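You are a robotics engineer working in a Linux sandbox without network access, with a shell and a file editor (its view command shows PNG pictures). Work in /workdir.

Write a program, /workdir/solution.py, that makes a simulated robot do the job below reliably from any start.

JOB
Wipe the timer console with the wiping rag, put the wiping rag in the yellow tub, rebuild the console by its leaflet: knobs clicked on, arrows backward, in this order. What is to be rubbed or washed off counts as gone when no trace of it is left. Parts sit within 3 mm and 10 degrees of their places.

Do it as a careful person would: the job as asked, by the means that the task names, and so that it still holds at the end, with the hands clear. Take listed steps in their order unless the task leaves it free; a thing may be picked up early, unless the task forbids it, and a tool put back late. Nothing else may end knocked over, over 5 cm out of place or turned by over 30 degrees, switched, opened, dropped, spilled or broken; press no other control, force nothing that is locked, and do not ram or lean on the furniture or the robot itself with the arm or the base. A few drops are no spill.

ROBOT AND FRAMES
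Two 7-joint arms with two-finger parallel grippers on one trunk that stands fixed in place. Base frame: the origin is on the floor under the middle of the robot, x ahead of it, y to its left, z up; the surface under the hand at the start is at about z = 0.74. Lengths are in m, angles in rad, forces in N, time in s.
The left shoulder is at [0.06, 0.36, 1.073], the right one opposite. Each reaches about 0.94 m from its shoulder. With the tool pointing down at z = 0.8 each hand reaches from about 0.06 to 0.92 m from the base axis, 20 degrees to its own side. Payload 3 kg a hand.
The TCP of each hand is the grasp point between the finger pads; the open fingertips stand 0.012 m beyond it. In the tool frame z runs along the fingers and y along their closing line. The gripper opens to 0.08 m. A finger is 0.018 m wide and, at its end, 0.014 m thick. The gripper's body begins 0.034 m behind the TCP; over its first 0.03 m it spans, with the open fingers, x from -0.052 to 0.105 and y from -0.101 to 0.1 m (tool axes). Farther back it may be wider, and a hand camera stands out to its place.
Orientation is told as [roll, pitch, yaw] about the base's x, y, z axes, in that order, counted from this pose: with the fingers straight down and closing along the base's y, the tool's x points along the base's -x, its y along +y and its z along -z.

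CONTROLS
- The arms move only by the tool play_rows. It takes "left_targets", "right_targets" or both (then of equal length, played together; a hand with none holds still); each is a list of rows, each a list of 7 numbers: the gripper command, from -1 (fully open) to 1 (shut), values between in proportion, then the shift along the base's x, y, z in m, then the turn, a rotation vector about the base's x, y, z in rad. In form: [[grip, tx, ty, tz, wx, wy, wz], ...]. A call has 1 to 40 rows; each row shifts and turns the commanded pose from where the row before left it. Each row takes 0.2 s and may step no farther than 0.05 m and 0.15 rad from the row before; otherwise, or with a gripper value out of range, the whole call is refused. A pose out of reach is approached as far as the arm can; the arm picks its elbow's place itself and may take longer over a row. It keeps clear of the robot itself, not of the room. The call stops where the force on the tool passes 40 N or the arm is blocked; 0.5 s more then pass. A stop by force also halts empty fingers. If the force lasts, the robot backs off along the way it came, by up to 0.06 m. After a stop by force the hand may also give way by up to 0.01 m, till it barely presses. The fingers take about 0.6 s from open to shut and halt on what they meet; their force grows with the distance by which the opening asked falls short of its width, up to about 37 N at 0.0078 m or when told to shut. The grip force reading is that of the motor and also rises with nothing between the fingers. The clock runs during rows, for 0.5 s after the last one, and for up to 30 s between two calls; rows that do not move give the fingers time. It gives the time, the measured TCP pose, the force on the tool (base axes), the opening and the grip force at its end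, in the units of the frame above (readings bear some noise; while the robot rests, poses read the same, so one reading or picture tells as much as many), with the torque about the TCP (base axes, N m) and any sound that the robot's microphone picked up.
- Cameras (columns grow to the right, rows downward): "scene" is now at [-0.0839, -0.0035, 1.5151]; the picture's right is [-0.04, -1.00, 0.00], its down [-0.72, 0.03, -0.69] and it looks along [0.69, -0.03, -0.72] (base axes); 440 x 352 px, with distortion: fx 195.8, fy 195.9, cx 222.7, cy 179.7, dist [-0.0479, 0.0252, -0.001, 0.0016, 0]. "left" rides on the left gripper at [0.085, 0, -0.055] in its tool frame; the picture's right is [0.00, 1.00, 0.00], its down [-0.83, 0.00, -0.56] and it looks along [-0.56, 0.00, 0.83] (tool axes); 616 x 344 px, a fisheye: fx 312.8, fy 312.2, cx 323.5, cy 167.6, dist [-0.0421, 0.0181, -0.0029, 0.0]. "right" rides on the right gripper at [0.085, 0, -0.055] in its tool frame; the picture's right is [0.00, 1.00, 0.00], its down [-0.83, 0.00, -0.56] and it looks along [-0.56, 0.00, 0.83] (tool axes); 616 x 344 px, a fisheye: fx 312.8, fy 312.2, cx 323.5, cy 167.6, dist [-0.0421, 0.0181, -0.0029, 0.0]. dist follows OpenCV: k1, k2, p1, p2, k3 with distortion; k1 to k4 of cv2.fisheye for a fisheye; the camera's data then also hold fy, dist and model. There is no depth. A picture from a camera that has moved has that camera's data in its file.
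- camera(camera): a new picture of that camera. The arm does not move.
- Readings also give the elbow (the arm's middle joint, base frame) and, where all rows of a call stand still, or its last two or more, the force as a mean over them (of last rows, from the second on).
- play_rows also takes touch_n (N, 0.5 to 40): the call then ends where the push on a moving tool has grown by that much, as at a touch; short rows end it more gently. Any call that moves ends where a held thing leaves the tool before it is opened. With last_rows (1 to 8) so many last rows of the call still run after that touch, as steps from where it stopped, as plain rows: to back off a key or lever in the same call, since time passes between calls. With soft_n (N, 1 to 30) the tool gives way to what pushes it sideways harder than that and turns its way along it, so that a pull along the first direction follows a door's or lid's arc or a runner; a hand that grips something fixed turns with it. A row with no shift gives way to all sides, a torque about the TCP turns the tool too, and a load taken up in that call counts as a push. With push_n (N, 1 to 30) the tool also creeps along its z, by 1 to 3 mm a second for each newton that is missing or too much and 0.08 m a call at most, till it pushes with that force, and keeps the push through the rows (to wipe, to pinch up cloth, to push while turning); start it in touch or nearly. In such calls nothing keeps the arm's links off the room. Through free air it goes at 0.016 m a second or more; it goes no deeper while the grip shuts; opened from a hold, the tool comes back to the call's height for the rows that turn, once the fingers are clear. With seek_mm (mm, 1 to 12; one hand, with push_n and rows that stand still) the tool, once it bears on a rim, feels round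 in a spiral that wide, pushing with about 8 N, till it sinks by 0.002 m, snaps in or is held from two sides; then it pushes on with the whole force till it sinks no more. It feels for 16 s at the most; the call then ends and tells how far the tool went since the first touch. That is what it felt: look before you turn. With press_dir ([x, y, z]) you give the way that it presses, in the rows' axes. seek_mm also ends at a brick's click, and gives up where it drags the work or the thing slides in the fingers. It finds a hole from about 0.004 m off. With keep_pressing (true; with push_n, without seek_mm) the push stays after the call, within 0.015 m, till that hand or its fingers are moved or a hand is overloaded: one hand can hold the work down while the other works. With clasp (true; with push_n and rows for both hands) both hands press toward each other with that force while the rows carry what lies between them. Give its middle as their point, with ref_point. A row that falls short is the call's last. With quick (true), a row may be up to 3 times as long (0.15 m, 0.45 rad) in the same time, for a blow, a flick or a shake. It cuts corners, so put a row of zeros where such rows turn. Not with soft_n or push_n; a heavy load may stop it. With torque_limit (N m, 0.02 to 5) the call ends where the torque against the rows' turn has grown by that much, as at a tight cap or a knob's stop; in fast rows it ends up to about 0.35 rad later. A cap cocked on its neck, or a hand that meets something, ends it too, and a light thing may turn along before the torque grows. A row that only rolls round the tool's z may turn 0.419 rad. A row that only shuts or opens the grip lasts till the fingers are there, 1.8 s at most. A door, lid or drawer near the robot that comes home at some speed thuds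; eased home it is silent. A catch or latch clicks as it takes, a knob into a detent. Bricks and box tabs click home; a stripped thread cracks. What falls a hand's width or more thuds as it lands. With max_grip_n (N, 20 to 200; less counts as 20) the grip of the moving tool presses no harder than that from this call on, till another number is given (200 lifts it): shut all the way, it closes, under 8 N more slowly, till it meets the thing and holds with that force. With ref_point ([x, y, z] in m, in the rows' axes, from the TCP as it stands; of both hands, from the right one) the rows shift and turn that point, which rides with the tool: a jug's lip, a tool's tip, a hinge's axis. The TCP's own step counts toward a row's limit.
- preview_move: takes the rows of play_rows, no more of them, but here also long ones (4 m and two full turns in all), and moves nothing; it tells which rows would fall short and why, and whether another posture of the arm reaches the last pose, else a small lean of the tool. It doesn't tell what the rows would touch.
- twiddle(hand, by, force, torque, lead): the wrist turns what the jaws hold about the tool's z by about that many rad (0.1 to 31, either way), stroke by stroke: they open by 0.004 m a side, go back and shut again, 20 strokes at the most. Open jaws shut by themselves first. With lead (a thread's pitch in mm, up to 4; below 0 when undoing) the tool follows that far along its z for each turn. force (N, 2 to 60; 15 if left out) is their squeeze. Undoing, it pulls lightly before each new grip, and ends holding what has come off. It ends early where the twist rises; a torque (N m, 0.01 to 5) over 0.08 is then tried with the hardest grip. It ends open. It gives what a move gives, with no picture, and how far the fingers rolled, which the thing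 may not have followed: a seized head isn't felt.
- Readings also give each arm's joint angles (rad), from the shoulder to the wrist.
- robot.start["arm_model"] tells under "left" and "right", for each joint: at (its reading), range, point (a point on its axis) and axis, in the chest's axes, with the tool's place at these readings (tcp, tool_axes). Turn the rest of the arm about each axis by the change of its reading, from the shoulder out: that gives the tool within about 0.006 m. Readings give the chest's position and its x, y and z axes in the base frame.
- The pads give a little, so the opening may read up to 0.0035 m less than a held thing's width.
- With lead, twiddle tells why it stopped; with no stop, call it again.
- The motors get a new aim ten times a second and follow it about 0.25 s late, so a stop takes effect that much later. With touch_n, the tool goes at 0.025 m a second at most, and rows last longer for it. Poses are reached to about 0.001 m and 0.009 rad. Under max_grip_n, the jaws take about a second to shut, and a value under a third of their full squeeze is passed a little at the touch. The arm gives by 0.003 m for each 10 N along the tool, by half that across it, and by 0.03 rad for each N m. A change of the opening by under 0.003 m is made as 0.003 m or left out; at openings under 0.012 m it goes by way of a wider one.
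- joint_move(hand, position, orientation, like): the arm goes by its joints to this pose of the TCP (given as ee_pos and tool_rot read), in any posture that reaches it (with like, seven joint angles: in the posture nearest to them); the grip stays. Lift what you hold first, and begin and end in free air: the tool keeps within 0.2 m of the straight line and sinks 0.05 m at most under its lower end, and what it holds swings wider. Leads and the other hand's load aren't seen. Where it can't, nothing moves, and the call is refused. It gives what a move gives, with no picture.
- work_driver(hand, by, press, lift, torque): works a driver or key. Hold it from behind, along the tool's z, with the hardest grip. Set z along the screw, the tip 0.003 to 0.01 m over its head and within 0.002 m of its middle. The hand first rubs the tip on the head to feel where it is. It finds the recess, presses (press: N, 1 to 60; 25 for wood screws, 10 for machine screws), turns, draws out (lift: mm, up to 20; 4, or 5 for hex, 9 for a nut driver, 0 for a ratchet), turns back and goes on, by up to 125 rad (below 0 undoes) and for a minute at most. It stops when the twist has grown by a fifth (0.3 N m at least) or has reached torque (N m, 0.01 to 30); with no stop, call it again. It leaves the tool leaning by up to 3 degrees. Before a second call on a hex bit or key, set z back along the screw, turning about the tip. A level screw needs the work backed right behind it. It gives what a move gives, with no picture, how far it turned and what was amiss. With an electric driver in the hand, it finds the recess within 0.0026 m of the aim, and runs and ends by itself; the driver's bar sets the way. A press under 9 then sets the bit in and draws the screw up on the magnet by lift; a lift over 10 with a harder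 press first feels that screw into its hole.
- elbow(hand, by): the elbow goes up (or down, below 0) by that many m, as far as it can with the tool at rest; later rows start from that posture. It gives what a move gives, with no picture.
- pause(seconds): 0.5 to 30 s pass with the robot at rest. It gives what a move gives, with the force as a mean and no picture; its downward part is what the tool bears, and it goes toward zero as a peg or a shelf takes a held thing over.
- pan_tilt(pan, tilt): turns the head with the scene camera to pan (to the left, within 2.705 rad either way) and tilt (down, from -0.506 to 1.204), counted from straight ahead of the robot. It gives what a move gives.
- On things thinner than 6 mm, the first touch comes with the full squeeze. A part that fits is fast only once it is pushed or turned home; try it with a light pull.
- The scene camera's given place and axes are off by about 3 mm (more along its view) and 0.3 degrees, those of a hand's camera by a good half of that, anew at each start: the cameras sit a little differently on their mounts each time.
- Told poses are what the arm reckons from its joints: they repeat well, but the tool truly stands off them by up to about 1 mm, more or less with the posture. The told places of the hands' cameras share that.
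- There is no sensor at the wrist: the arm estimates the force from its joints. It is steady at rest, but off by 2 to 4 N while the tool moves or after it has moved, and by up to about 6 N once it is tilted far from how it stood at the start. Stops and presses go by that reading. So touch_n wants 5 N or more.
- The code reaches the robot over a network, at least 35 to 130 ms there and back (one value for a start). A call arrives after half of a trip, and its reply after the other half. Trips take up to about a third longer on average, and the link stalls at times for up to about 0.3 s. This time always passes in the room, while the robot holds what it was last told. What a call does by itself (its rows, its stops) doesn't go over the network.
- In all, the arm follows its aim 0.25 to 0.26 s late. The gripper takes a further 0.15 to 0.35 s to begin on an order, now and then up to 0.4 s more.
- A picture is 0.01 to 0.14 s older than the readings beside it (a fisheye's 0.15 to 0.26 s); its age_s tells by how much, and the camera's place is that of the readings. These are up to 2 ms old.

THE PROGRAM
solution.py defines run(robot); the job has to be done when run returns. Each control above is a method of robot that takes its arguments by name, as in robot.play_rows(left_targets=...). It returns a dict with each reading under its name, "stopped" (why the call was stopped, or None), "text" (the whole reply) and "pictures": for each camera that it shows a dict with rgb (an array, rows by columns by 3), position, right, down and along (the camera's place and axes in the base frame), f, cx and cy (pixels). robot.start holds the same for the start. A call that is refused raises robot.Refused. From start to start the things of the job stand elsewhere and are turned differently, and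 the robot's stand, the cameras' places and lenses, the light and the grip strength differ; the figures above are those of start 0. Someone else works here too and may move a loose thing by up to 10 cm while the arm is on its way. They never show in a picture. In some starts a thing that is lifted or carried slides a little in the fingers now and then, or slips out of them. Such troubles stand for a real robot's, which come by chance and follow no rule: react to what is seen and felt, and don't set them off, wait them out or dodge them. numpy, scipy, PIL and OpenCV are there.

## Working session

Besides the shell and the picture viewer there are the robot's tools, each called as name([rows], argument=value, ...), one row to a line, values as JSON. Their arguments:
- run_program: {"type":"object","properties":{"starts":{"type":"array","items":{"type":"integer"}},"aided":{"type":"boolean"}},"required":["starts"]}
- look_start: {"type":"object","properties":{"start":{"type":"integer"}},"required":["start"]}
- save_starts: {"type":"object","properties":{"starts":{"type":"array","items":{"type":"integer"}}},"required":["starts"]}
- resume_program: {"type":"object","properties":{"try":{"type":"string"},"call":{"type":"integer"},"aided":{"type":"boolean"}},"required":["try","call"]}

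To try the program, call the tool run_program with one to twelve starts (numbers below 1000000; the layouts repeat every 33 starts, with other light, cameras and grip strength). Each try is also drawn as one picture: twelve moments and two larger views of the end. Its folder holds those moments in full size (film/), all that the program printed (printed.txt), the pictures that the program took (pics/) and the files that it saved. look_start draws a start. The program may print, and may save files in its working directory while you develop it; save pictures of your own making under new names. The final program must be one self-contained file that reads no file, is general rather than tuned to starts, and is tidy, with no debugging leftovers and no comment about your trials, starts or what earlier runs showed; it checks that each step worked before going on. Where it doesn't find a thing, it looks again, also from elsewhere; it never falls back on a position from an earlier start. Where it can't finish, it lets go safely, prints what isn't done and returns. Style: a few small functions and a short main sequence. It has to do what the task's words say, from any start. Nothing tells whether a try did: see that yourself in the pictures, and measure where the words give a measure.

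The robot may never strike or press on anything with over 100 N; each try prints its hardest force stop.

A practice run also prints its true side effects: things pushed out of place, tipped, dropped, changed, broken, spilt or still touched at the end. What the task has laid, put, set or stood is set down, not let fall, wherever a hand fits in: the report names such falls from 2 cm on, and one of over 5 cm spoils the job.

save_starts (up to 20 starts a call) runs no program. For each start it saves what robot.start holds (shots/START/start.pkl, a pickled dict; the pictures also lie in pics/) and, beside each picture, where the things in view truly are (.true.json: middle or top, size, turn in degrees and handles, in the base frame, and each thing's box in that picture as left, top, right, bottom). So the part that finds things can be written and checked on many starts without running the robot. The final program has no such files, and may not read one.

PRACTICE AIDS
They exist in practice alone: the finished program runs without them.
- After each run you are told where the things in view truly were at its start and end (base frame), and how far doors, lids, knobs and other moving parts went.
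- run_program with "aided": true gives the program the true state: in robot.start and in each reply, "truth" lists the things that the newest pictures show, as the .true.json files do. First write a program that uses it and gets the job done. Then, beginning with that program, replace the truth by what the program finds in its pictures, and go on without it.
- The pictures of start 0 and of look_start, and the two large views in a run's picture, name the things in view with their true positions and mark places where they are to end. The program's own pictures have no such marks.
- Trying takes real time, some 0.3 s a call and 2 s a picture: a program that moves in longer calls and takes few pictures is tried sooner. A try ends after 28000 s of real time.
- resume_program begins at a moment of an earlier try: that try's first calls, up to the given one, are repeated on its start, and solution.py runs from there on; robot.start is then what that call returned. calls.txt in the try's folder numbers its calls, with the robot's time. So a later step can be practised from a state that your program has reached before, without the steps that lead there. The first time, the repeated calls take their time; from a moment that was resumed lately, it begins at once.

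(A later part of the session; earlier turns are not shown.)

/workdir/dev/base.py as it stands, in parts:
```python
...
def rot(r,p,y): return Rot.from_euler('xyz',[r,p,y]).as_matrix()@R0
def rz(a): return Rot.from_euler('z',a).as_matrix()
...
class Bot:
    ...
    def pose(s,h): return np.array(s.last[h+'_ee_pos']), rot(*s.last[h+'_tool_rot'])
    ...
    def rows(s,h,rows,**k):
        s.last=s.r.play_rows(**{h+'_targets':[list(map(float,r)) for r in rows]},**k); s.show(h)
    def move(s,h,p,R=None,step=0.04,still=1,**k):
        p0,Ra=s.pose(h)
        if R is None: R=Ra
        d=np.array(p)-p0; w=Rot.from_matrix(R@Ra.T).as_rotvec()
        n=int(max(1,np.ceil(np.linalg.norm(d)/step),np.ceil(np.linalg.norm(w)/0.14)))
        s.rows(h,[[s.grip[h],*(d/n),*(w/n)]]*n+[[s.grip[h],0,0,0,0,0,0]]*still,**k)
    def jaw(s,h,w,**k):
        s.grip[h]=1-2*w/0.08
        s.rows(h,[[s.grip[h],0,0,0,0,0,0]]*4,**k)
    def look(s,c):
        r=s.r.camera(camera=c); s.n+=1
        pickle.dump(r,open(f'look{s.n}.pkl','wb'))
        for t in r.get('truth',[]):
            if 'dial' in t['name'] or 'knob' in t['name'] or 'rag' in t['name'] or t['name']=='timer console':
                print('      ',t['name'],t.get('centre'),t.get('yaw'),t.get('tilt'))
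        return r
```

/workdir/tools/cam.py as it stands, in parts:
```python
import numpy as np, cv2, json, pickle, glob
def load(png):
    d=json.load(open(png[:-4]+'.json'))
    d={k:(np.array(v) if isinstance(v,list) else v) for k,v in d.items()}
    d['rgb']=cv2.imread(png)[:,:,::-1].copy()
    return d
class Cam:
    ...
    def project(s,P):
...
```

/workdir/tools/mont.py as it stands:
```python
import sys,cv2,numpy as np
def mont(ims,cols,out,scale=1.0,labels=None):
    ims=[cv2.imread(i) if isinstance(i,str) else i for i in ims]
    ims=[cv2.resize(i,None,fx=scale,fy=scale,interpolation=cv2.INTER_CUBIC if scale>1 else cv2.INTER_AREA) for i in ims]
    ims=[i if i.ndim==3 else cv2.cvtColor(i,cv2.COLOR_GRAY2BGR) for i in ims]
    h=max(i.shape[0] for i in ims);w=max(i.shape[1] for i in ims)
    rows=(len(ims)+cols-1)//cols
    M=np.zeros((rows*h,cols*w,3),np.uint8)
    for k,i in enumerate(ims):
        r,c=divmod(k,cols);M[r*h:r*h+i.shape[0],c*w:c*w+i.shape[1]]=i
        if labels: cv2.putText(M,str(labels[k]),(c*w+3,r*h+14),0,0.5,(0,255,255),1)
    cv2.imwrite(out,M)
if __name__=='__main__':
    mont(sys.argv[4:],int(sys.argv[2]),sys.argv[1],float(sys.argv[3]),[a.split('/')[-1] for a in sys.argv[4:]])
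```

run_program(starts=[0], aided=true)

```text
start 0: the program ran to its end; ended at 51 s after 38 calls; force stops 1, the hardest at 70 N; side effects: none; picture: runs/006_start0/film.png
truly, at the start (base frame, m): wiping rag middle [0.62, 0.322, 0.756], its own corners [[0.69, 0.297, 0.742], [0.693, 0.375, 0.755], [0.551, 0.344, 0.741], [0.644, 0.331, 0.76]], 23% lying open; timer console middle [0.59, -0.3, 0.785], turned -90.0 degrees; rag tub top [0.599, 0.133, 0.744], turned -97.0 degrees; blue dial middle [0.639, -0.019, 0.756], turned 10.0 degrees; green dial middle [0.701, -0.161, 0.756], turned 26.0 degrees; red dial middle [0.747, -0.299, 0.756], turned 89.0 degrees; timer knob middle [0.808, -0.209, 0.751], turned -178.0 degrees; timer knob middle [0.786, -0.428, 0.758], turned 9.0 degrees; timer knob middle [0.686, -0.55, 0.763], turned 41.0 degrees; yellow tub middle [0.599, 0.133, 0.767], turned -97.0 degrees; console parts board middle [0.645, -0.3, 0.753], turned -90.0 degrees; yellow t-shirt middle [0.826, 0.156, 0.775], its own corners (two of the hem, then the upper outer ends) [[0.922, 0.17, 0.742], [0.835, 0.19, 0.742], [0.75, 0.223, 0.741], [0.865, 0.069, 0.741]], the middle of its top edge [0.74, 0.106, 0.749], 22% lying open; console leaflet middle [0.926, -0.295, 0.873], turned -92.0 degrees
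truly, at the end (base frame, m): wiping rag middle [0.62, 0.322, 0.756], its own corners [[0.69, 0.297, 0.742], [0.693, 0.375, 0.755], [0.551, 0.344, 0.741], [0.644, 0.331, 0.76]], 23% lying open; timer console middle [0.59, -0.3, 0.785], turned -90.0 degrees; rag tub top [0.599, 0.133, 0.744], turned -97.0 degrees; blue dial middle [0.639, -0.019, 0.756], turned 10.0 degrees; green dial middle [0.701, -0.161, 0.756], turned 26.0 degrees; red dial middle [0.747, -0.299, 0.756], turned 89.0 degrees; timer knob middle [0.808, -0.209, 0.751], turned -178.0 degrees; timer knob middle [0.786, -0.428, 0.758], turned 9.0 degrees; timer knob middle [0.682, -0.454, 0.763], turned 51.0 degrees; console parts board middle [0.645, -0.3, 0.753], turned -90.0 degrees; teal t-shirt middle [0.739, -0.708, 0.769], its own corners (two of the hem, then the upper outer ends) [[0.793, -0.692, 0.741], [0.781, -0.755, 0.741], [0.747, -0.808, 0.742], [0.694, -0.692, 0.741]], the middle of its top edge [0.744, -0.762, 0.767], 21% lying open; yellow tub middle [0.599, 0.133, 0.767], turned -97.0 degrees; console leaflet middle [0.926, -0.295, 0.873], turned -92.0 degrees
6, -0.55, 0.763] 41.0 0
 t 36.5 [0.599, -0.3441, 0.9001] [0.005, -0.002, 0.0] F [2.7, 1.6, -0.9] w 0.08 0.0 stop None []
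 t 38.6 [0.6863, -0.5505, 0.9001] [0.004, 0.0, 0.004] F [1.3, 2.3, 0.1] w 0.08 0.0 stop None []
 t 40.8 [0.6863, -0.5497, 0.7795] [-0.007, 0.002, -0.854] F [1.4, 0.7, 0.2] w 0.08 0.0 stop None []
       wiping rag [0.62, 0.322, 0.756] None None
       timer console [0.59, -0.3, 0.785] -90.0 0
       rag tub None -97.0 None
       blue dial [0.639, -0.019, 0.756] 10.0 0
       green dial [0.701, -0.161, 0.756] 26.0 0
       red dial [0.747, -0.299, 0.756] 89.0 0
       timer knob [0.808, -0.209, 0.751] -178.0 122
       timer knob [0.786, -0.428, 0.758] 9.0 33
       timer knob [0.682, -0.454, 0.763] 51.0 0
 t 42.3 [0.6867, -0.5503, 0.8602] [-0.002, -0.005, -0.852] F [0.8, 1.6, -0.3] w 0.08 0.0 stop None []
 t 45.4 [0.6849, -0.5503, 0.8597] [0.004, 0.003, 0.712] F [0.5, 0.8, -1.1] w 0.08 0.0 stop None []
 t 46.6 [0.6856, -0.5498, 0.8035] [0.014, 0.005, 0.712] F [-0.6, 1.9, 5.8] w 0.08 0.2 stop stopped in row 3 (right hand): the force on the tool passed its limit at 70 N (the readings are from after the stop); the commanded pose is now the measured one ['stops so far: 1, the hardest at 70 N', 'stopped in row 3 (right hand): the force on the tool passed its limit at 70 N (the readings are from after the stop); the commanded pose is now the measured one']
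       wiping rag [0.62, 0.322, 0.756] None None
       timer console [0.59, -0.3, 0.785] -90.0 0
       rag tub None -97.0 None
       blue dial [0.639, -0.019, 0.756] 10.0 0
       green dial [0.701, -0.161, 0.756] 26.0 0
       red dial [0.747, -0.299, 0.756] 89.0 0
       timer knob [0.808, -0.209, 0.751] -178.0 122
       timer knob [0.786, -0.428, 0.758] 9.0 33
       timer knob [0.682, -0.454, 0.763] 51.0 0
 t 48.3 [0.7202, -0.5205, 0.8091] [-0.003, 0.499, 0.716] F [0.7, 0.9, 0.6] w 0.08 0.0 stop None ['stops so far: 1, the hardest at 70 N']
       wiping rag [0.62, 0.322, 0.756] None None
       timer console [0.59, -0.3, 0.785] -90.0 0
       rag tub None -97.0 None
       blue dial [0.639, -0.019, 0.756] 10.0 0
       green dial [0.701, -0.161, 0.756] 26.0 0
       red dial [0.747, -0.299, 0.756] 89.0 0
       timer knob [0.808, -0.209, 0.751] -178.0 122
       timer knob [0.786, -0.428, 0.758] 9.0 33
       timer knob [0.682, -0.454, 0.763] 51.0 0
 t 50.5 [0.5999, -0.45, 0.9497] [0.0, -0.004, -0.007] F [0.2, 1.2, 0.7] w 0.08 0.0 stop None ['stops so far: 1, the hardest at 70 N']
```

```bash
cd /workdir; python3 - <<'E'
import sys,glob; sys.path.insert(0,'tools')
from mont import *
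fs=sorted(glob.glob('runs/006_start0/pics/*_left.png'))[1:]
mont([cv2.imread(f)[::-1,::-1] for f in fs],2,'v/a.png',1.6,fs)
fs=sorted(glob.glob('runs/006_start0/pics/*_right.png'))[1:]
mont([cv2.imread(f)[::-1,::-1] for f in fs],2,'v/b.png',1.6,fs)
E
```

```text
(no output)
```

View /workdir/v/a.png

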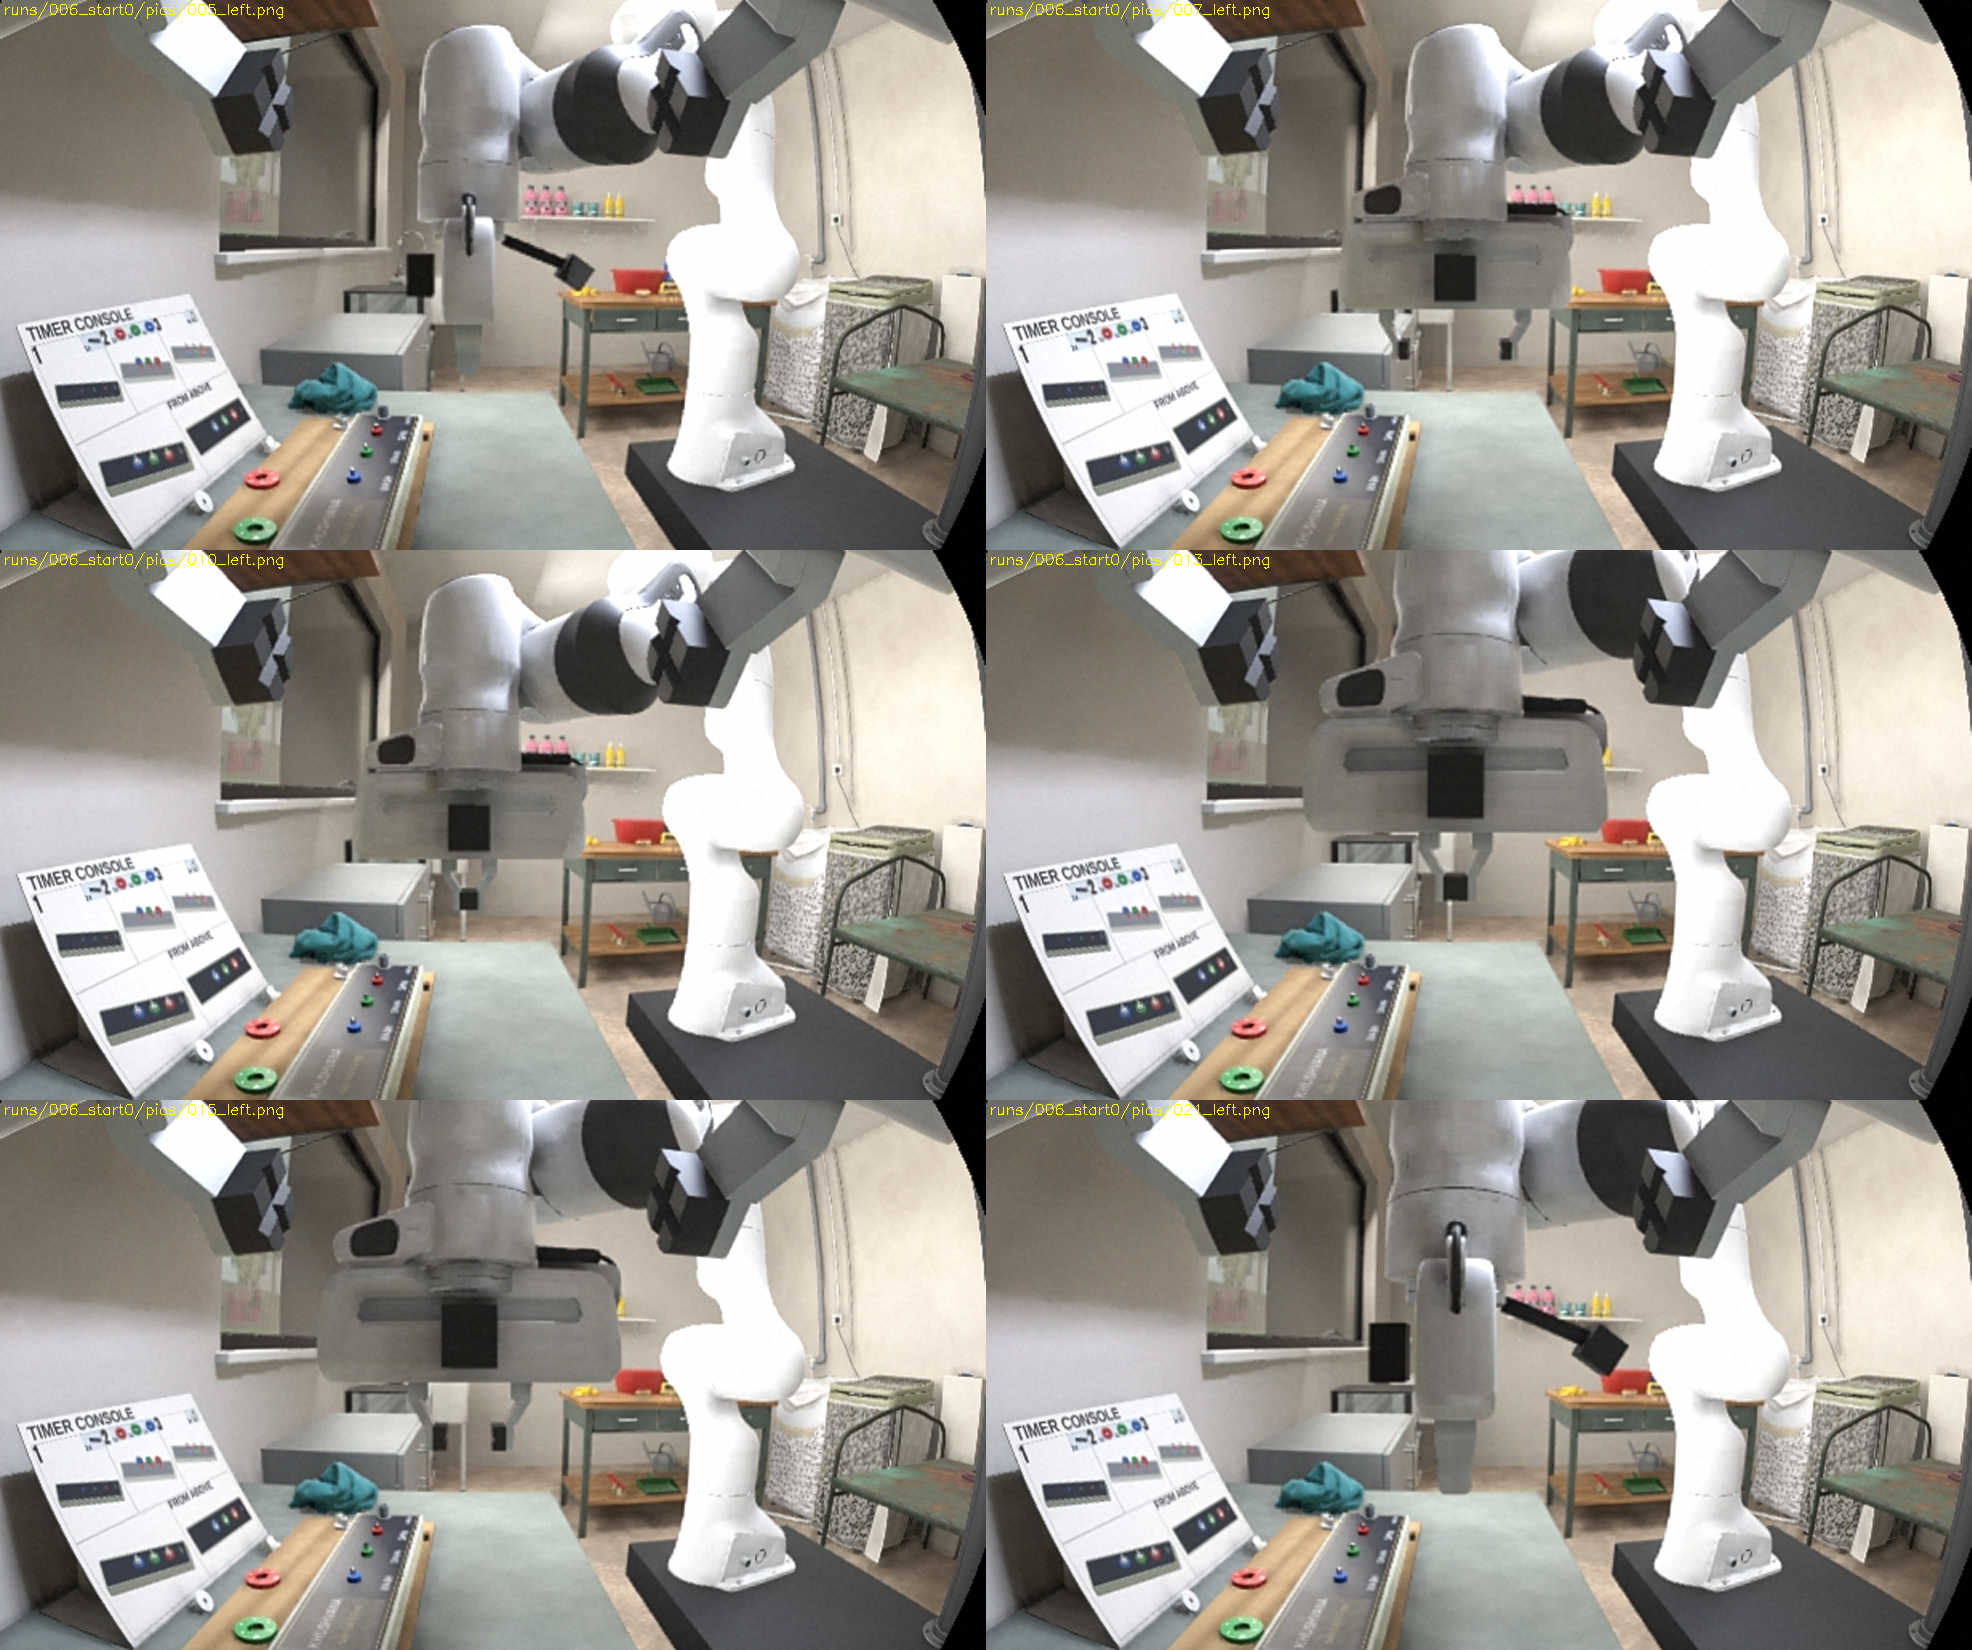

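View /workdir/v/b.png

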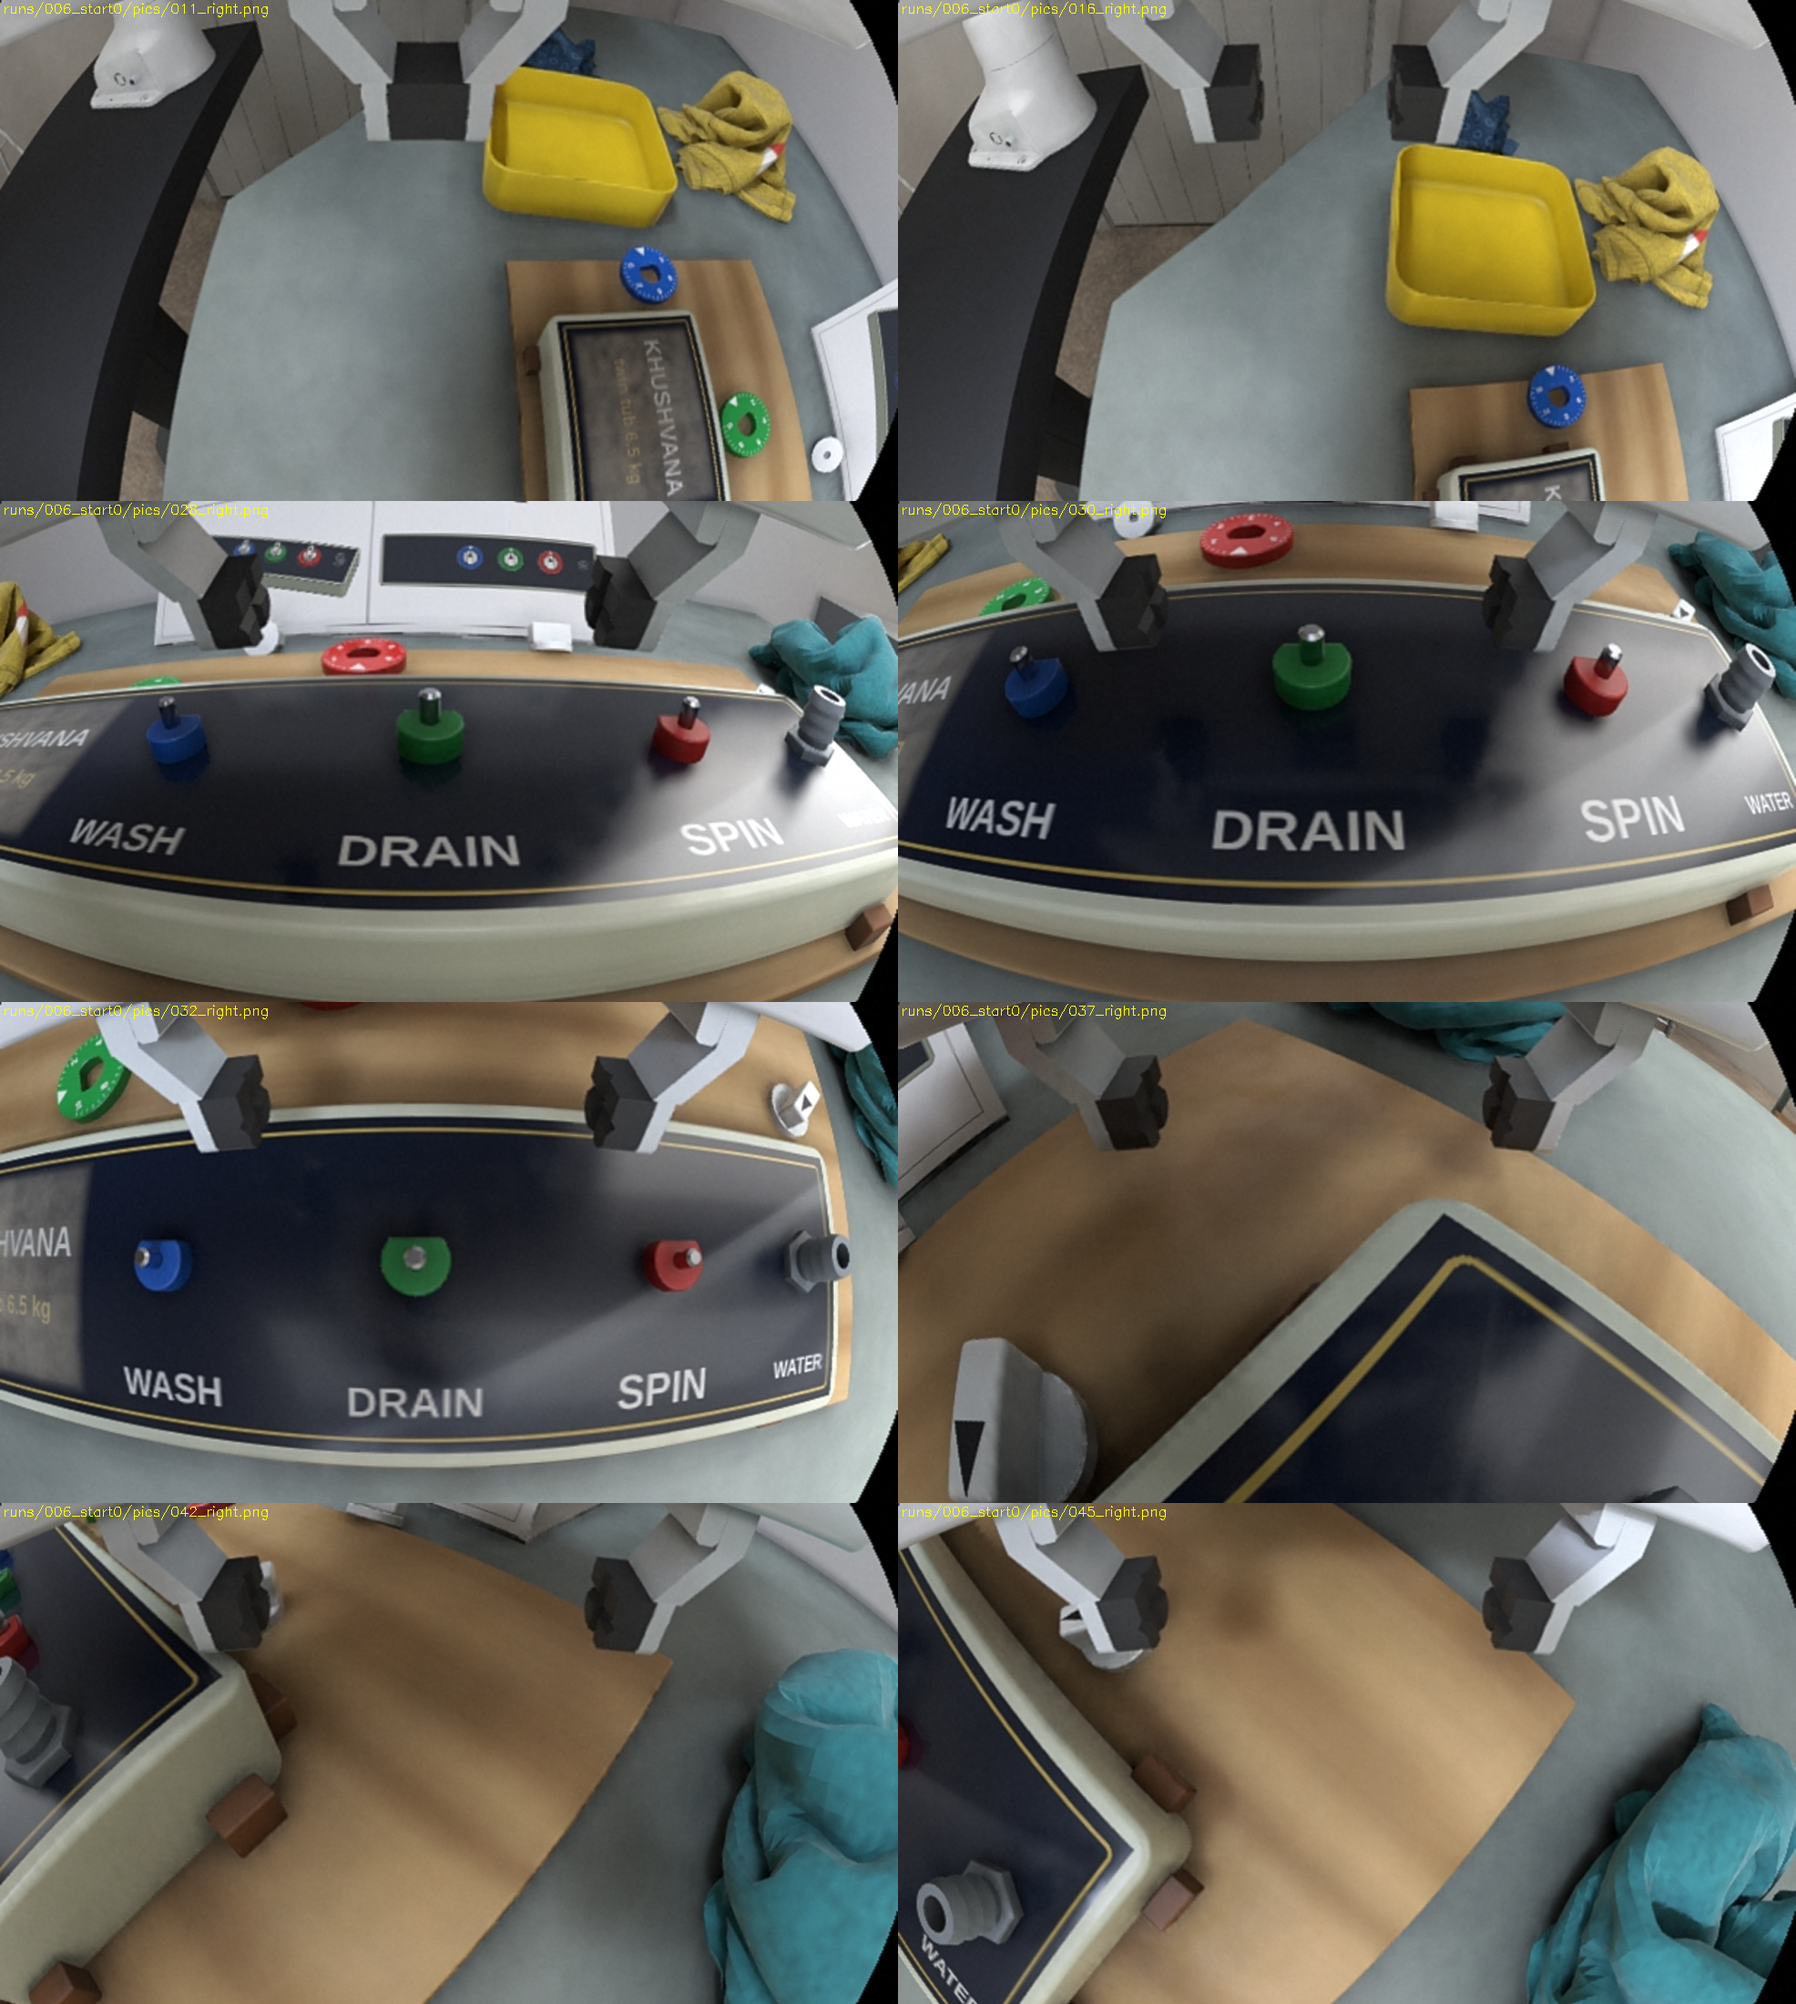

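```bash
cd /workdir; grep -n "^ t " runs/006_start0/printed.txt | head -16; python3 - <<'E'
import sys; sys.path.insert(0,'tools')
from cam import *; from mont import *
def plane(C,o,a,b,ra,rb,res,step=0.01):
    A,B=np.meshgrid(np.arange(ra[0],ra[1],res),np.arange(rb[0],rb[1],res))
    uv=C.project(np.array(o)+A[...,None]*np.array(a)+B[...,None]*np.array(b)).astype(np.float32)
    im=cv2.remap(C.rgb,uv[...,0],uv[...,1],cv2.INTER_CUBIC)[:,:,::-1].copy()
    ov=im.copy()
    for v in np.arange(np.ceil(ra[0]/step),ra[1]/step):
        x=int(round((v*step-ra[0])/res)); cv2.line(ov,(x,0),(x,im.shape[0]),(0,255,255) if v else (0,0,255),1)
        if v%2==0: cv2.putText(im,f'{v*step*1000:.0f}',(x+2,12),0,0.4,(0,0,255)); cv2.putText(ov,f'{v*step*1000:.0f}',(x+2,12),0,0.4,(0,0,255))
    for v in np.arange(np.ceil(rb[0]/step),rb[1]/step):
        y=int(round((v*step-rb[0])/res)); cv2.line(ov,(0,y),(im.shape[1],y),(0,255,255) if v else (0,0,255),1)
        if v%2==0: cv2.putText(im,f'{v*step*1000:.0f}',(2,y-2),0,0.4,(0,0,255)); cv2.putText(ov,f'{v*step*1000:.0f}',(2,y-2),0,0.4,(0,0,255))
    return cv2.addWeighted(im,0.7,ov,0.3,0)
L=lambda n:Cam(load(f'runs/006_start0/pics/{n}.png'))
a=plane(L('021_left'),[0.45,0,1.02],[-1,0,0],[0,0,-1],(-0.12,0.13),(-0.22,0.03),0.0003)
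b=plane(L('015_left'),[0.45,-0.02,1.03],[-1,0,0],[0,0,-1],(-0.12,0.13),(-0.22,0.03),0.0003)
mont([a,b],2,'v/a.png')
open('tools/plane.py','w').write('import numpy as np, cv2\n'+__import__('inspect').getsource(plane) if False else '')
E
cat > tools/plane.py <<'E'
import numpy as np, cv2
def plane(C,o,a,b,ra,rb,res,step=0.01,gain=1.0):
    A,B=np.meshgrid(np.arange(ra[0],ra[1],res),np.arange(rb[0],rb[1],res))
    uv=C.project(np.array(o)+A[...,None]*np.array(a)+B[...,None]*np.array(b)).astype(np.float32)
    im=cv2.remap(C.rgb,uv[...,0],uv[...,1],cv2.INTER_CUBIC)[:,:,::-1].copy()
    im=np.clip(im*gain,0,255).astype(np.uint8)
    ov=im.copy()
    for v in np.arange(np.ceil(ra[0]/step),ra[1]/step):
        x=int(round((v*step-ra[0])/res)); cv2.line(ov,(x,0),(x,im.shape[0]),(0,255,255) if v else (0,0,255),1)
        if v%2==0:
            for I in (im,ov): cv2.putText(I,f'{v*step*1000:.0f}',(x+2,12),0,0.4,(0,0,255))
    for v in np.arange(np.ceil(rb[0]/step),rb[1]/step):
        y=int(round((v*step-rb[0])/res)); cv2.line(ov,(0,y),(im.shape[1],y),(0,255,255) if v else (0,0,255),1)
        if v%2==0:
            for I in (im,ov): cv2.putText(I,f'{v*step*1000:.0f}',(2,y-2),0,0.4,(0,0,255))
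    return cv2.addWeighted(im,0.75,ov,0.25,0)
E
```

```text
1: t 2.0 [0.45, -0.1197, 1.0001] [0.0, 0.0, 0.0] F [0.1, 0.7, -0.3] w 0.08 0.0 stop None []
2: t 3.7 [0.4501, 0.2501, 1.0794] [0.002, 0.0, -0.002] F [-0.5, -0.9, -0.9] w 0.08 0.0 stop None []
3: t 7.1 [0.4497, 0.2198, 1.1198] [-0.002, -0.901, -1.569] F [-4.4, -0.2, 0.3] w 0.08 0.0 stop None []
13: t 10.3 [0.45, -0.1193, 1.0004] [0.002, 0.0, 1.571] F [-0.4, 1.3, 0.1] w 0.08 0.0 stop None []
23: t 12.6 [0.45, -0.1193, 1.0004] [0.002, 0.0, 1.569] F [-0.4, 1.4, 0.2] w 0.0 26.6 stop None []
42: t 14.2 [0.4496, -0.0199, 1.0301] [0.002, 0.002, 1.571] F [0.6, 0.1, -0.2] w 0.0 26.1 stop None []
52: t 16.1 [0.4496, -0.0201, 1.0301] [0.002, 0.0, 1.571] F [0.6, 0.1, -0.3] w 0.03 0.1 stop None []
71: t 19.4 [0.4501, -0.1202, 0.9997] [-0.003, 0.0, 0.002] F [0.5, 0.9, -0.2] w 0.03 0.0 stop None []
72: t 21.5 [0.4502, -0.12, 0.9997] [-0.005, 0.0, 0.003] F [0.6, 0.9, -0.3] w 0.08 0.1 stop None []
73: t 23.1 [0.4497, 0.0002, 1.0206] [0.0, -0.002, 0.002] F [1.4, 1.1, 0.7] w 0.08 0.0 stop None []
83: t 25.1 [0.4506, -0.2008, 1.0003] [0.002, -0.002, 0.002] F [1.9, 1.7, -0.4] w 0.08 0.1 stop None []
84: t 28.5 [0.4503, 0.3012, 1.0501] [-0.007, -0.002, -0.002] F [-0.5, 0.3, -0.3] w 0.08 0.1 stop None []
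85: t 30.4 [0.5802, -0.3406, 0.9489] [-0.005, 0.005, -0.005] F [1.4, 1.4, 0.0] w 0.08 0.0 stop None []
86: t 31.8 [0.5802, -0.3395, 0.8458] [0.002, -0.351, 0.004] F [0.3, 0.4, -0.1] w 0.08 0.0 stop None []
96: t 33.2 [0.5953, -0.3439, 0.8249] [0.002, 0.0, -0.002] F [1.3, 1.8, 0.2] w 0.08 0.1 stop None []
106: t 34.9 [0.6308, -0.343, 0.8406] [-0.007, 0.501, -0.003] F [1.0, 1.6, 0.1] w 0.08 0.1 stop None []
```

View /workdir/v/a.png

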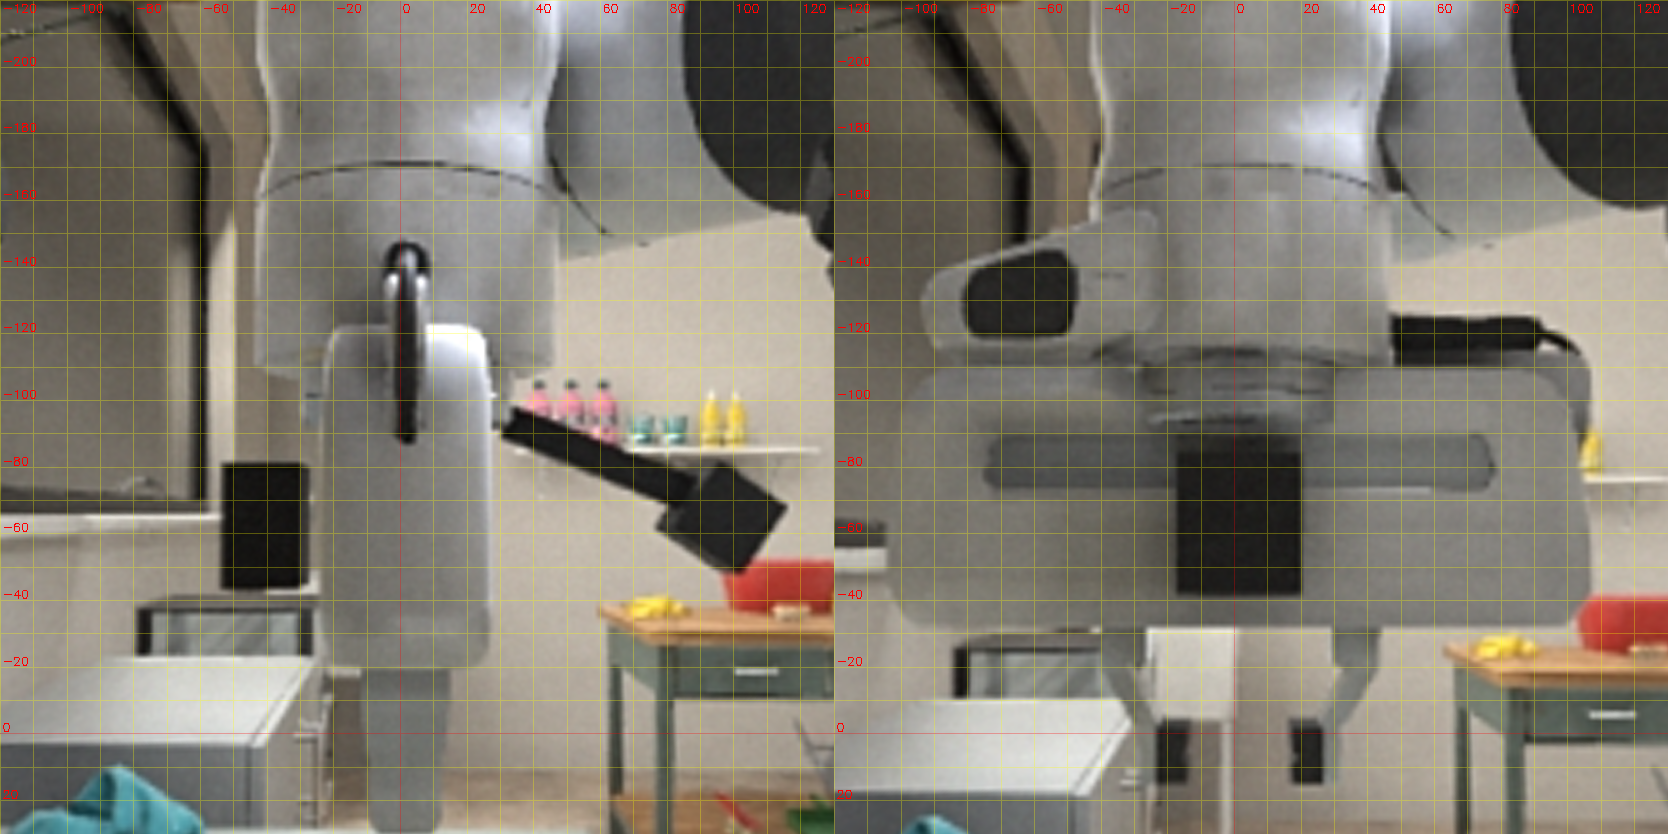

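```bash
cd /workdir; cat > dev/e3.py <<'E'
def run(robot):
    b=Bot(robot)
    b.move('right',[0.45,-0.45,1.05],rot(0,0,0))
    b.move('left',[0.62,0.322,0.9],rot(0,0,0)); b.look('left')
    b.move('left',[0.62,0.322,0.80],rot(0,0,0)); b.look('left')
    b.move('left',[0.62,0.322,0.75],touch_n=6); b.look('left')
    b.jaw('left',0.0); b.look('left')
    b.move('left',[0.62,0.322,0.95]); b.look('left'); b.look('scene')
    b.move('left',[0.6,-0.1,0.95],rot(0,0,0)); 
    b.move('right',[0.55,-0.37,0.93],rz(np.pi/2)@rot(0,-0.2,0)); b.look('right')
    b.move('left',[0.625,-0.1,0.83],rot(0,0,0)); b.look('right')
    b.move('left',[0.625,-0.1,0.79],touch_n=6); b.look('right'); b.look('left')
    b.rows('left',[[1,0,0,0,0,0,0]]*3+[[1,0,-0.01,0,0,0,0]]*10,push_n=6); b.look('right'); b.look('left')
    b.rows('left',[[1,-0.01,0,0,0,0,0]]*3+[[1,0,0.01,0,0,0,0]]*10,push_n=6); b.look('right'); b.look('left')
    p,_=b.pose('left')
    b.move('left',p+[0,0,0.14]); b.move('left',[0.6,0.1,0.97]); b.look('right')
    b.move('right',[0.6,-0.2,0.9],rot(0,0.3,0)); b.look('right')
E
cat dev/base.py dev/e3.py > solution.py
```

```text
(no output)
```

run_program(starts=[0], aided=true)

```text
start 0: the program ran to its end; ended at 38 s after 31 calls; force stops 0; side effects: wiping rag is still touched; picture: runs/007_start0/film.png
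truly, at the start (base frame, m): wiping rag middle [0.62, 0.322, 0.756], its own corners [[0.69, 0.297, 0.742], [0.693, 0.375, 0.755], [0.551, 0.344, 0.741], [0.644, 0.331, 0.76]], 23% lying open; timer console middle [0.59, -0.3, 0.785], turned -90.0 degrees; rag tub top [0.599, 0.133, 0.744], turned -97.0 degrees; blue dial middle [0.639, -0.019, 0.756], turned 10.0 degrees; green dial middle [0.701, -0.161, 0.756], turned 26.0 degrees; red dial middle [0.747, -0.299, 0.756], turned 89.0 degrees; timer knob middle [0.808, -0.209, 0.751], turned -178.0 degrees; timer knob middle [0.786, -0.428, 0.758], turned 9.0 degrees; timer knob middle [0.686, -0.55, 0.763], turned 41.0 degrees; yellow tub middle [0.599, 0.133, 0.767], turned -97.0 degrees; console parts board middle [0.645, -0.3, 0.753], turned -90.0 degrees; yellow t-shirt middle [0.826, 0.156, 0.775], its own corners (two of the hem, then the upper outer ends) [[0.922, 0.17, 0.742], [0.835, 0.19, 0.742], [0.75, 0.223, 0.741], [0.865, 0.069, 0.741]], the middle of its top edge [0.74, 0.106, 0.749], 22% lying open; console leaflet middle [0.926, -0.295, 0.873], turned -92.0 degrees
truly, at the end (base frame, m): wiping rag middle [0.601, 0.107, 0.943], its own corners [[0.658, 0.093, 0.852], [0.638, 0.158, 0.935], [0.579, 0.125, 0.856], [0.606, 0.113, 0.985]], 15% lying open; timer console middle [0.59, -0.3, 0.785], turned -90.0 degrees; rag tub top [0.599, 0.133, 0.744], turned -97.0 degrees; blue dial middle [0.639, -0.019, 0.756], turned 10.0 degrees; green dial middle [0.701, -0.161, 0.756], turned 26.0 degrees; red dial middle [0.747, -0.299, 0.756], turned 89.0 degrees; timer knob middle [0.808, -0.209, 0.751], turned -178.0 degrees; timer knob middle [0.786, -0.428, 0.758], turned 9.0 degrees; timer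 knob middle [0.686, -0.55, 0.763], turned 41.0 degrees; console parts board middle [0.645, -0.3, 0.753], turned -90.0 degrees; yellow tub middle [0.599, 0.133, 0.767], turned -97.0 degrees; yellow t-shirt middle [0.826, 0.156, 0.775], its own corners (two of the hem, then the upper outer ends) [[0.922, 0.17, 0.742], [0.835, 0.19, 0.742], [0.75, 0.223, 0.741], [0.865, 0.069, 0.741]], the middle of its top edge [0.74, 0.106, 0.749], 22% lying open; console leaflet middle [0.926, -0.295, 0.873], turned -92.0 degrees

       wiping rag [0.626, -0.19, 0.802] None None
       timer console [0.59, -0.3, 0.785] -90.0 0
       rag tub None -97.0 None
       blue dial [0.639, -0.019, 0.756] 10.0 0
       green dial [0.701, -0.161, 0.756] 26.0 0
       red dial [0.747, -0.299, 0.756] 89.0 0
       timer knob [0.808, -0.209, 0.751] -178.0 122
       timer knob [0.786, -0.428, 0.758] 9.0 33
       timer knob [0.686, -0.55, 0.763] 41.0 0
 t 30.6 [0.5954, -0.1015, 0.8099] [-0.003, 0.002, 0.007] F [-0.8, -2.2, 4.7] w 0.0055 36.7 stop None []
       wiping rag [0.597, -0.092, 0.801] None None
       timer console [0.59, -0.3, 0.785] -90.0 0
       rag tub None -97.0 None
       blue dial [0.639, -0.019, 0.756] 10.0 0
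       green dial [0.701, -0.161, 0.756] 26.0 0
       red dial [0.747, -0.299, 0.756] 89.0 0
       timer knob [0.808, -0.209, 0.751] -178.0 122
       timer knob [0.786, -0.428, 0.758] 9.0 33
       timer knob [0.686, -0.55, 0.763] 41.0 0
       wiping rag [0.597, -0.092, 0.801] None None
       timer console [0.59, -0.3, 0.785] -90.0 0
       rag tub None -97.0 None
       blue dial [0.639, -0.019, 0.756] 10.0 0
       green dial [0.701, -0.161, 0.756] 26.0 0
       red dial [0.747, -0.299, 0.756] 89.0 0
       timer knob [0.808, -0.209, 0.751] -178.0 122
       timer knob [0.786, -0.428, 0.758] 9.0 33
       timer knob [0.686, -0.55, 0.763] 41.0 0
 t 32.3 [0.5946, -0.1001, 0.9477] [0.0, 0.003, 0.009] F [-0.5, -0.2, -0.1] w 0.0053 37.5 stop None []
 t 34.3 [0.6003, 0.0995, 0.9691] [0.0, 0.003, 0.009] F [-0.6, -0.6, -0.8] w 0.0053 37.0 stop None []
       wiping rag [0.601, 0.107, 0.943] None None
       timer console [0.59, -0.3, 0.785] -90.0 0
       rag tub None -97.0 None
       blue dial [0.639, -0.019, 0.756] 10.0 0
       green dial [0.701, -0.161, 0.756] 26.0 0
       red dial [0.747, -0.299, 0.756] 89.0 0
       timer knob [0.808, -0.209, 0.751] -178.0 122
       timer knob [0.786, -0.428, 0.758] 9.0 33
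       timer knob [0.686, -0.55, 0.763] 41.0 0
 t 37.5 [0.5999, -0.1997, 0.8992] [-0.003, 0.302, -0.004] F [0.4, 1.4, 0.4] w 0.08 0.1 stop None []
       wiping rag [0.601, 0.107, 0.943] None None
       timer console [0.59, -0.3, 0.785] -90.0 0
       rag tub None -97.0 None
       blue dial [0.639, -0.019, 0.756] 10.0 0
       green dial [0.701, -0.161, 0.756] 26.0 0
       red dial [0.747, -0.299, 0.756] 89.0 0
       timer knob [0.808, -0.209, 0.751] -178.0 122
       timer knob [0.786, -0.428, 0.758] 9.0 33
       timer knob [0.686, -0.55, 0.763] 41.0 0
```

```bash
cd /workdir; cat > tools/pics.py <<'E'
import sys,glob,os; sys.path.insert(0,'/workdir/tools')
from mont import *
run=sys.argv[1]
if run=='last': run=sorted(glob.glob('/workdir/runs/*'))[-1]
elif not os.path.isdir(run): run=glob.glob(f'/workdir/runs/{int(run):03d}_*')[0]
fs=[f for f in sorted(glob.glob(run+'/pics/*.png')) if not os.path.basename(f).startswith('000')]
a=int(sys.argv[2]) if len(sys.argv)>2 else 0; b=int(sys.argv[3]) if len(sys.argv)>3 else 99999
fs=[f for f in fs if a<=int(os.path.basename(f).split('_')[0])<=b]
cols=int(sys.argv[4]) if len(sys.argv)>4 else 3
fs=fs[:cols*cols*2]
mont([cv2.imread(f)[::-1,::-1] if 'scene' not in f else cv2.imread(f) for f in fs],cols,sys.argv[5] if len(sys.argv)>5 else '/workdir/v/p.png',3/cols,[os.path.basename(f) for f in fs])
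print(run,len(fs))
E
python3 tools/pics.py last; grep -E "^ t |wiping" runs/007_start0/printed.txt
```

```text
/workdir/runs/007_start0 16
 t 1.6 [0.45, -0.4502, 1.0499] [0.0, 0.0, 0.0] F [0.5, 2.4, 0.7] w 0.08 0.1 stop None []
 t 4.0 [0.6199, 0.3228, 0.8998] [0.002, 0.0, -0.002] F [-1.7, -0.7, -1.0] w 0.08 0.0 stop None []
       wiping rag [0.62, 0.322, 0.756] None None
 t 5.4 [0.6198, 0.3215, 0.8] [0.002, 0.0, -0.002] F [-0.1, -0.9, -0.4] w 0.08 0.0 stop None []
       wiping rag [0.62, 0.322, 0.755] None None
 t 8.2 [0.6212, 0.3214, 0.7575] [-0.004, 0.0, -0.003] F [-0.3, 0.8, 1.3] w 0.08 0.0 stop stopped in row 3 (left hand): the force on the tool changed by as much as was asked; the commanded pose now lies on the row's line, as far along as the tool got ["stopped in row 3 (left hand): the force on the tool changed by as much as was asked; the commanded pose now lies on the row's line, as far along as the tool got"]
       wiping rag [0.618, 0.318, 0.749] None None
 t 12.3 [0.6211, 0.3216, 0.758] [-0.005, -0.002, -0.007] F [-1.2, -1.3, 1.1] w 0.0055 36.5 stop None []
       wiping rag [0.619, 0.331, 0.753] None None
 t 14.1 [0.6201, 0.322, 0.9487] [-0.005, -0.002, -0.005] F [-0.1, 0.9, 0.4] w 0.0053 36.9 stop None []
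       wiping rag [0.621, 0.329, 0.923] None None
       wiping rag [0.621, 0.329, 0.923] None None
 t 17.2 [0.5999, -0.1004, 0.9497] [0.004, -0.002, -0.002] F [-1.7, -0.6, 0.2] w 0.0053 36.9 stop None []
 t 20.4 [0.5493, -0.3691, 0.9291] [-0.004, -0.204, 1.575] F [1.1, 0.4, 0.3] w 0.08 0.0 stop None []
       wiping rag [0.601, -0.093, 0.924] None None
 t 22.0 [0.6253, -0.1003, 0.8297] [0.005, 0.002, 0.007] F [-1.6, -0.2, -0.4] w 0.0053 37.2 stop None []
       wiping rag [0.625, -0.093, 0.811] None None
 t 24.0 [0.6252, -0.1002, 0.811] [0.002, -0.002, 0.007] F [-0.4, -0.2, 1.2] w 0.0053 36.4 stop stopped in row 1 (left hand): the force on the tool changed by as much as was asked; the commanded pose now lies on the row's line, as far along as the tool got ["stopped in row 1 (left hand): the force on the tool changed by as much as was asked; the commanded pose now lies on the row's line, as far along as the tool got"]
       wiping rag [0.626, -0.092, 0.799] None None
       wiping rag [0.626, -0.092, 0.799] None None
 t 27.3 [0.6256, -0.2005, 0.8101] [0.002, -0.003, 0.007] F [-1.6, 0.5, 7.3] w 0.0053 36.8 stop None []
       wiping rag [0.626, -0.19, 0.802] None None
       wiping rag [0.626, -0.19, 0.802] None None
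 t 30.6 [0.5954, -0.1015, 0.8099] [-0.003, 0.002, 0.007] F [-0.8, -2.2, 4.7] w 0.0055 36.7 stop None []
       wiping rag [0.597, -0.092, 0.801] None None
       wiping rag [0.597, -0.092, 0.801] None None
 t 32.3 [0.5946, -0.1001, 0.9477] [0.0, 0.003, 0.009] F [-0.5, -0.2, -0.1] w 0.0053 37.5 stop None []
 t 34.3 [0.6003, 0.0995, 0.9691] [0.0, 0.003, 0.009] F [-0.6, -0.6, -0.8] w 0.0053 37.0 stop None []
       wiping rag [0.601, 0.107, 0.943] None None
 t 37.5 [0.5999, -0.1997, 0.8992] [-0.003, 0.302, -0.004] F [0.4, 1.4, 0.4] w 0.08 0.1 stop None []
       wiping rag [0.601, 0.107, 0.943] None None
```

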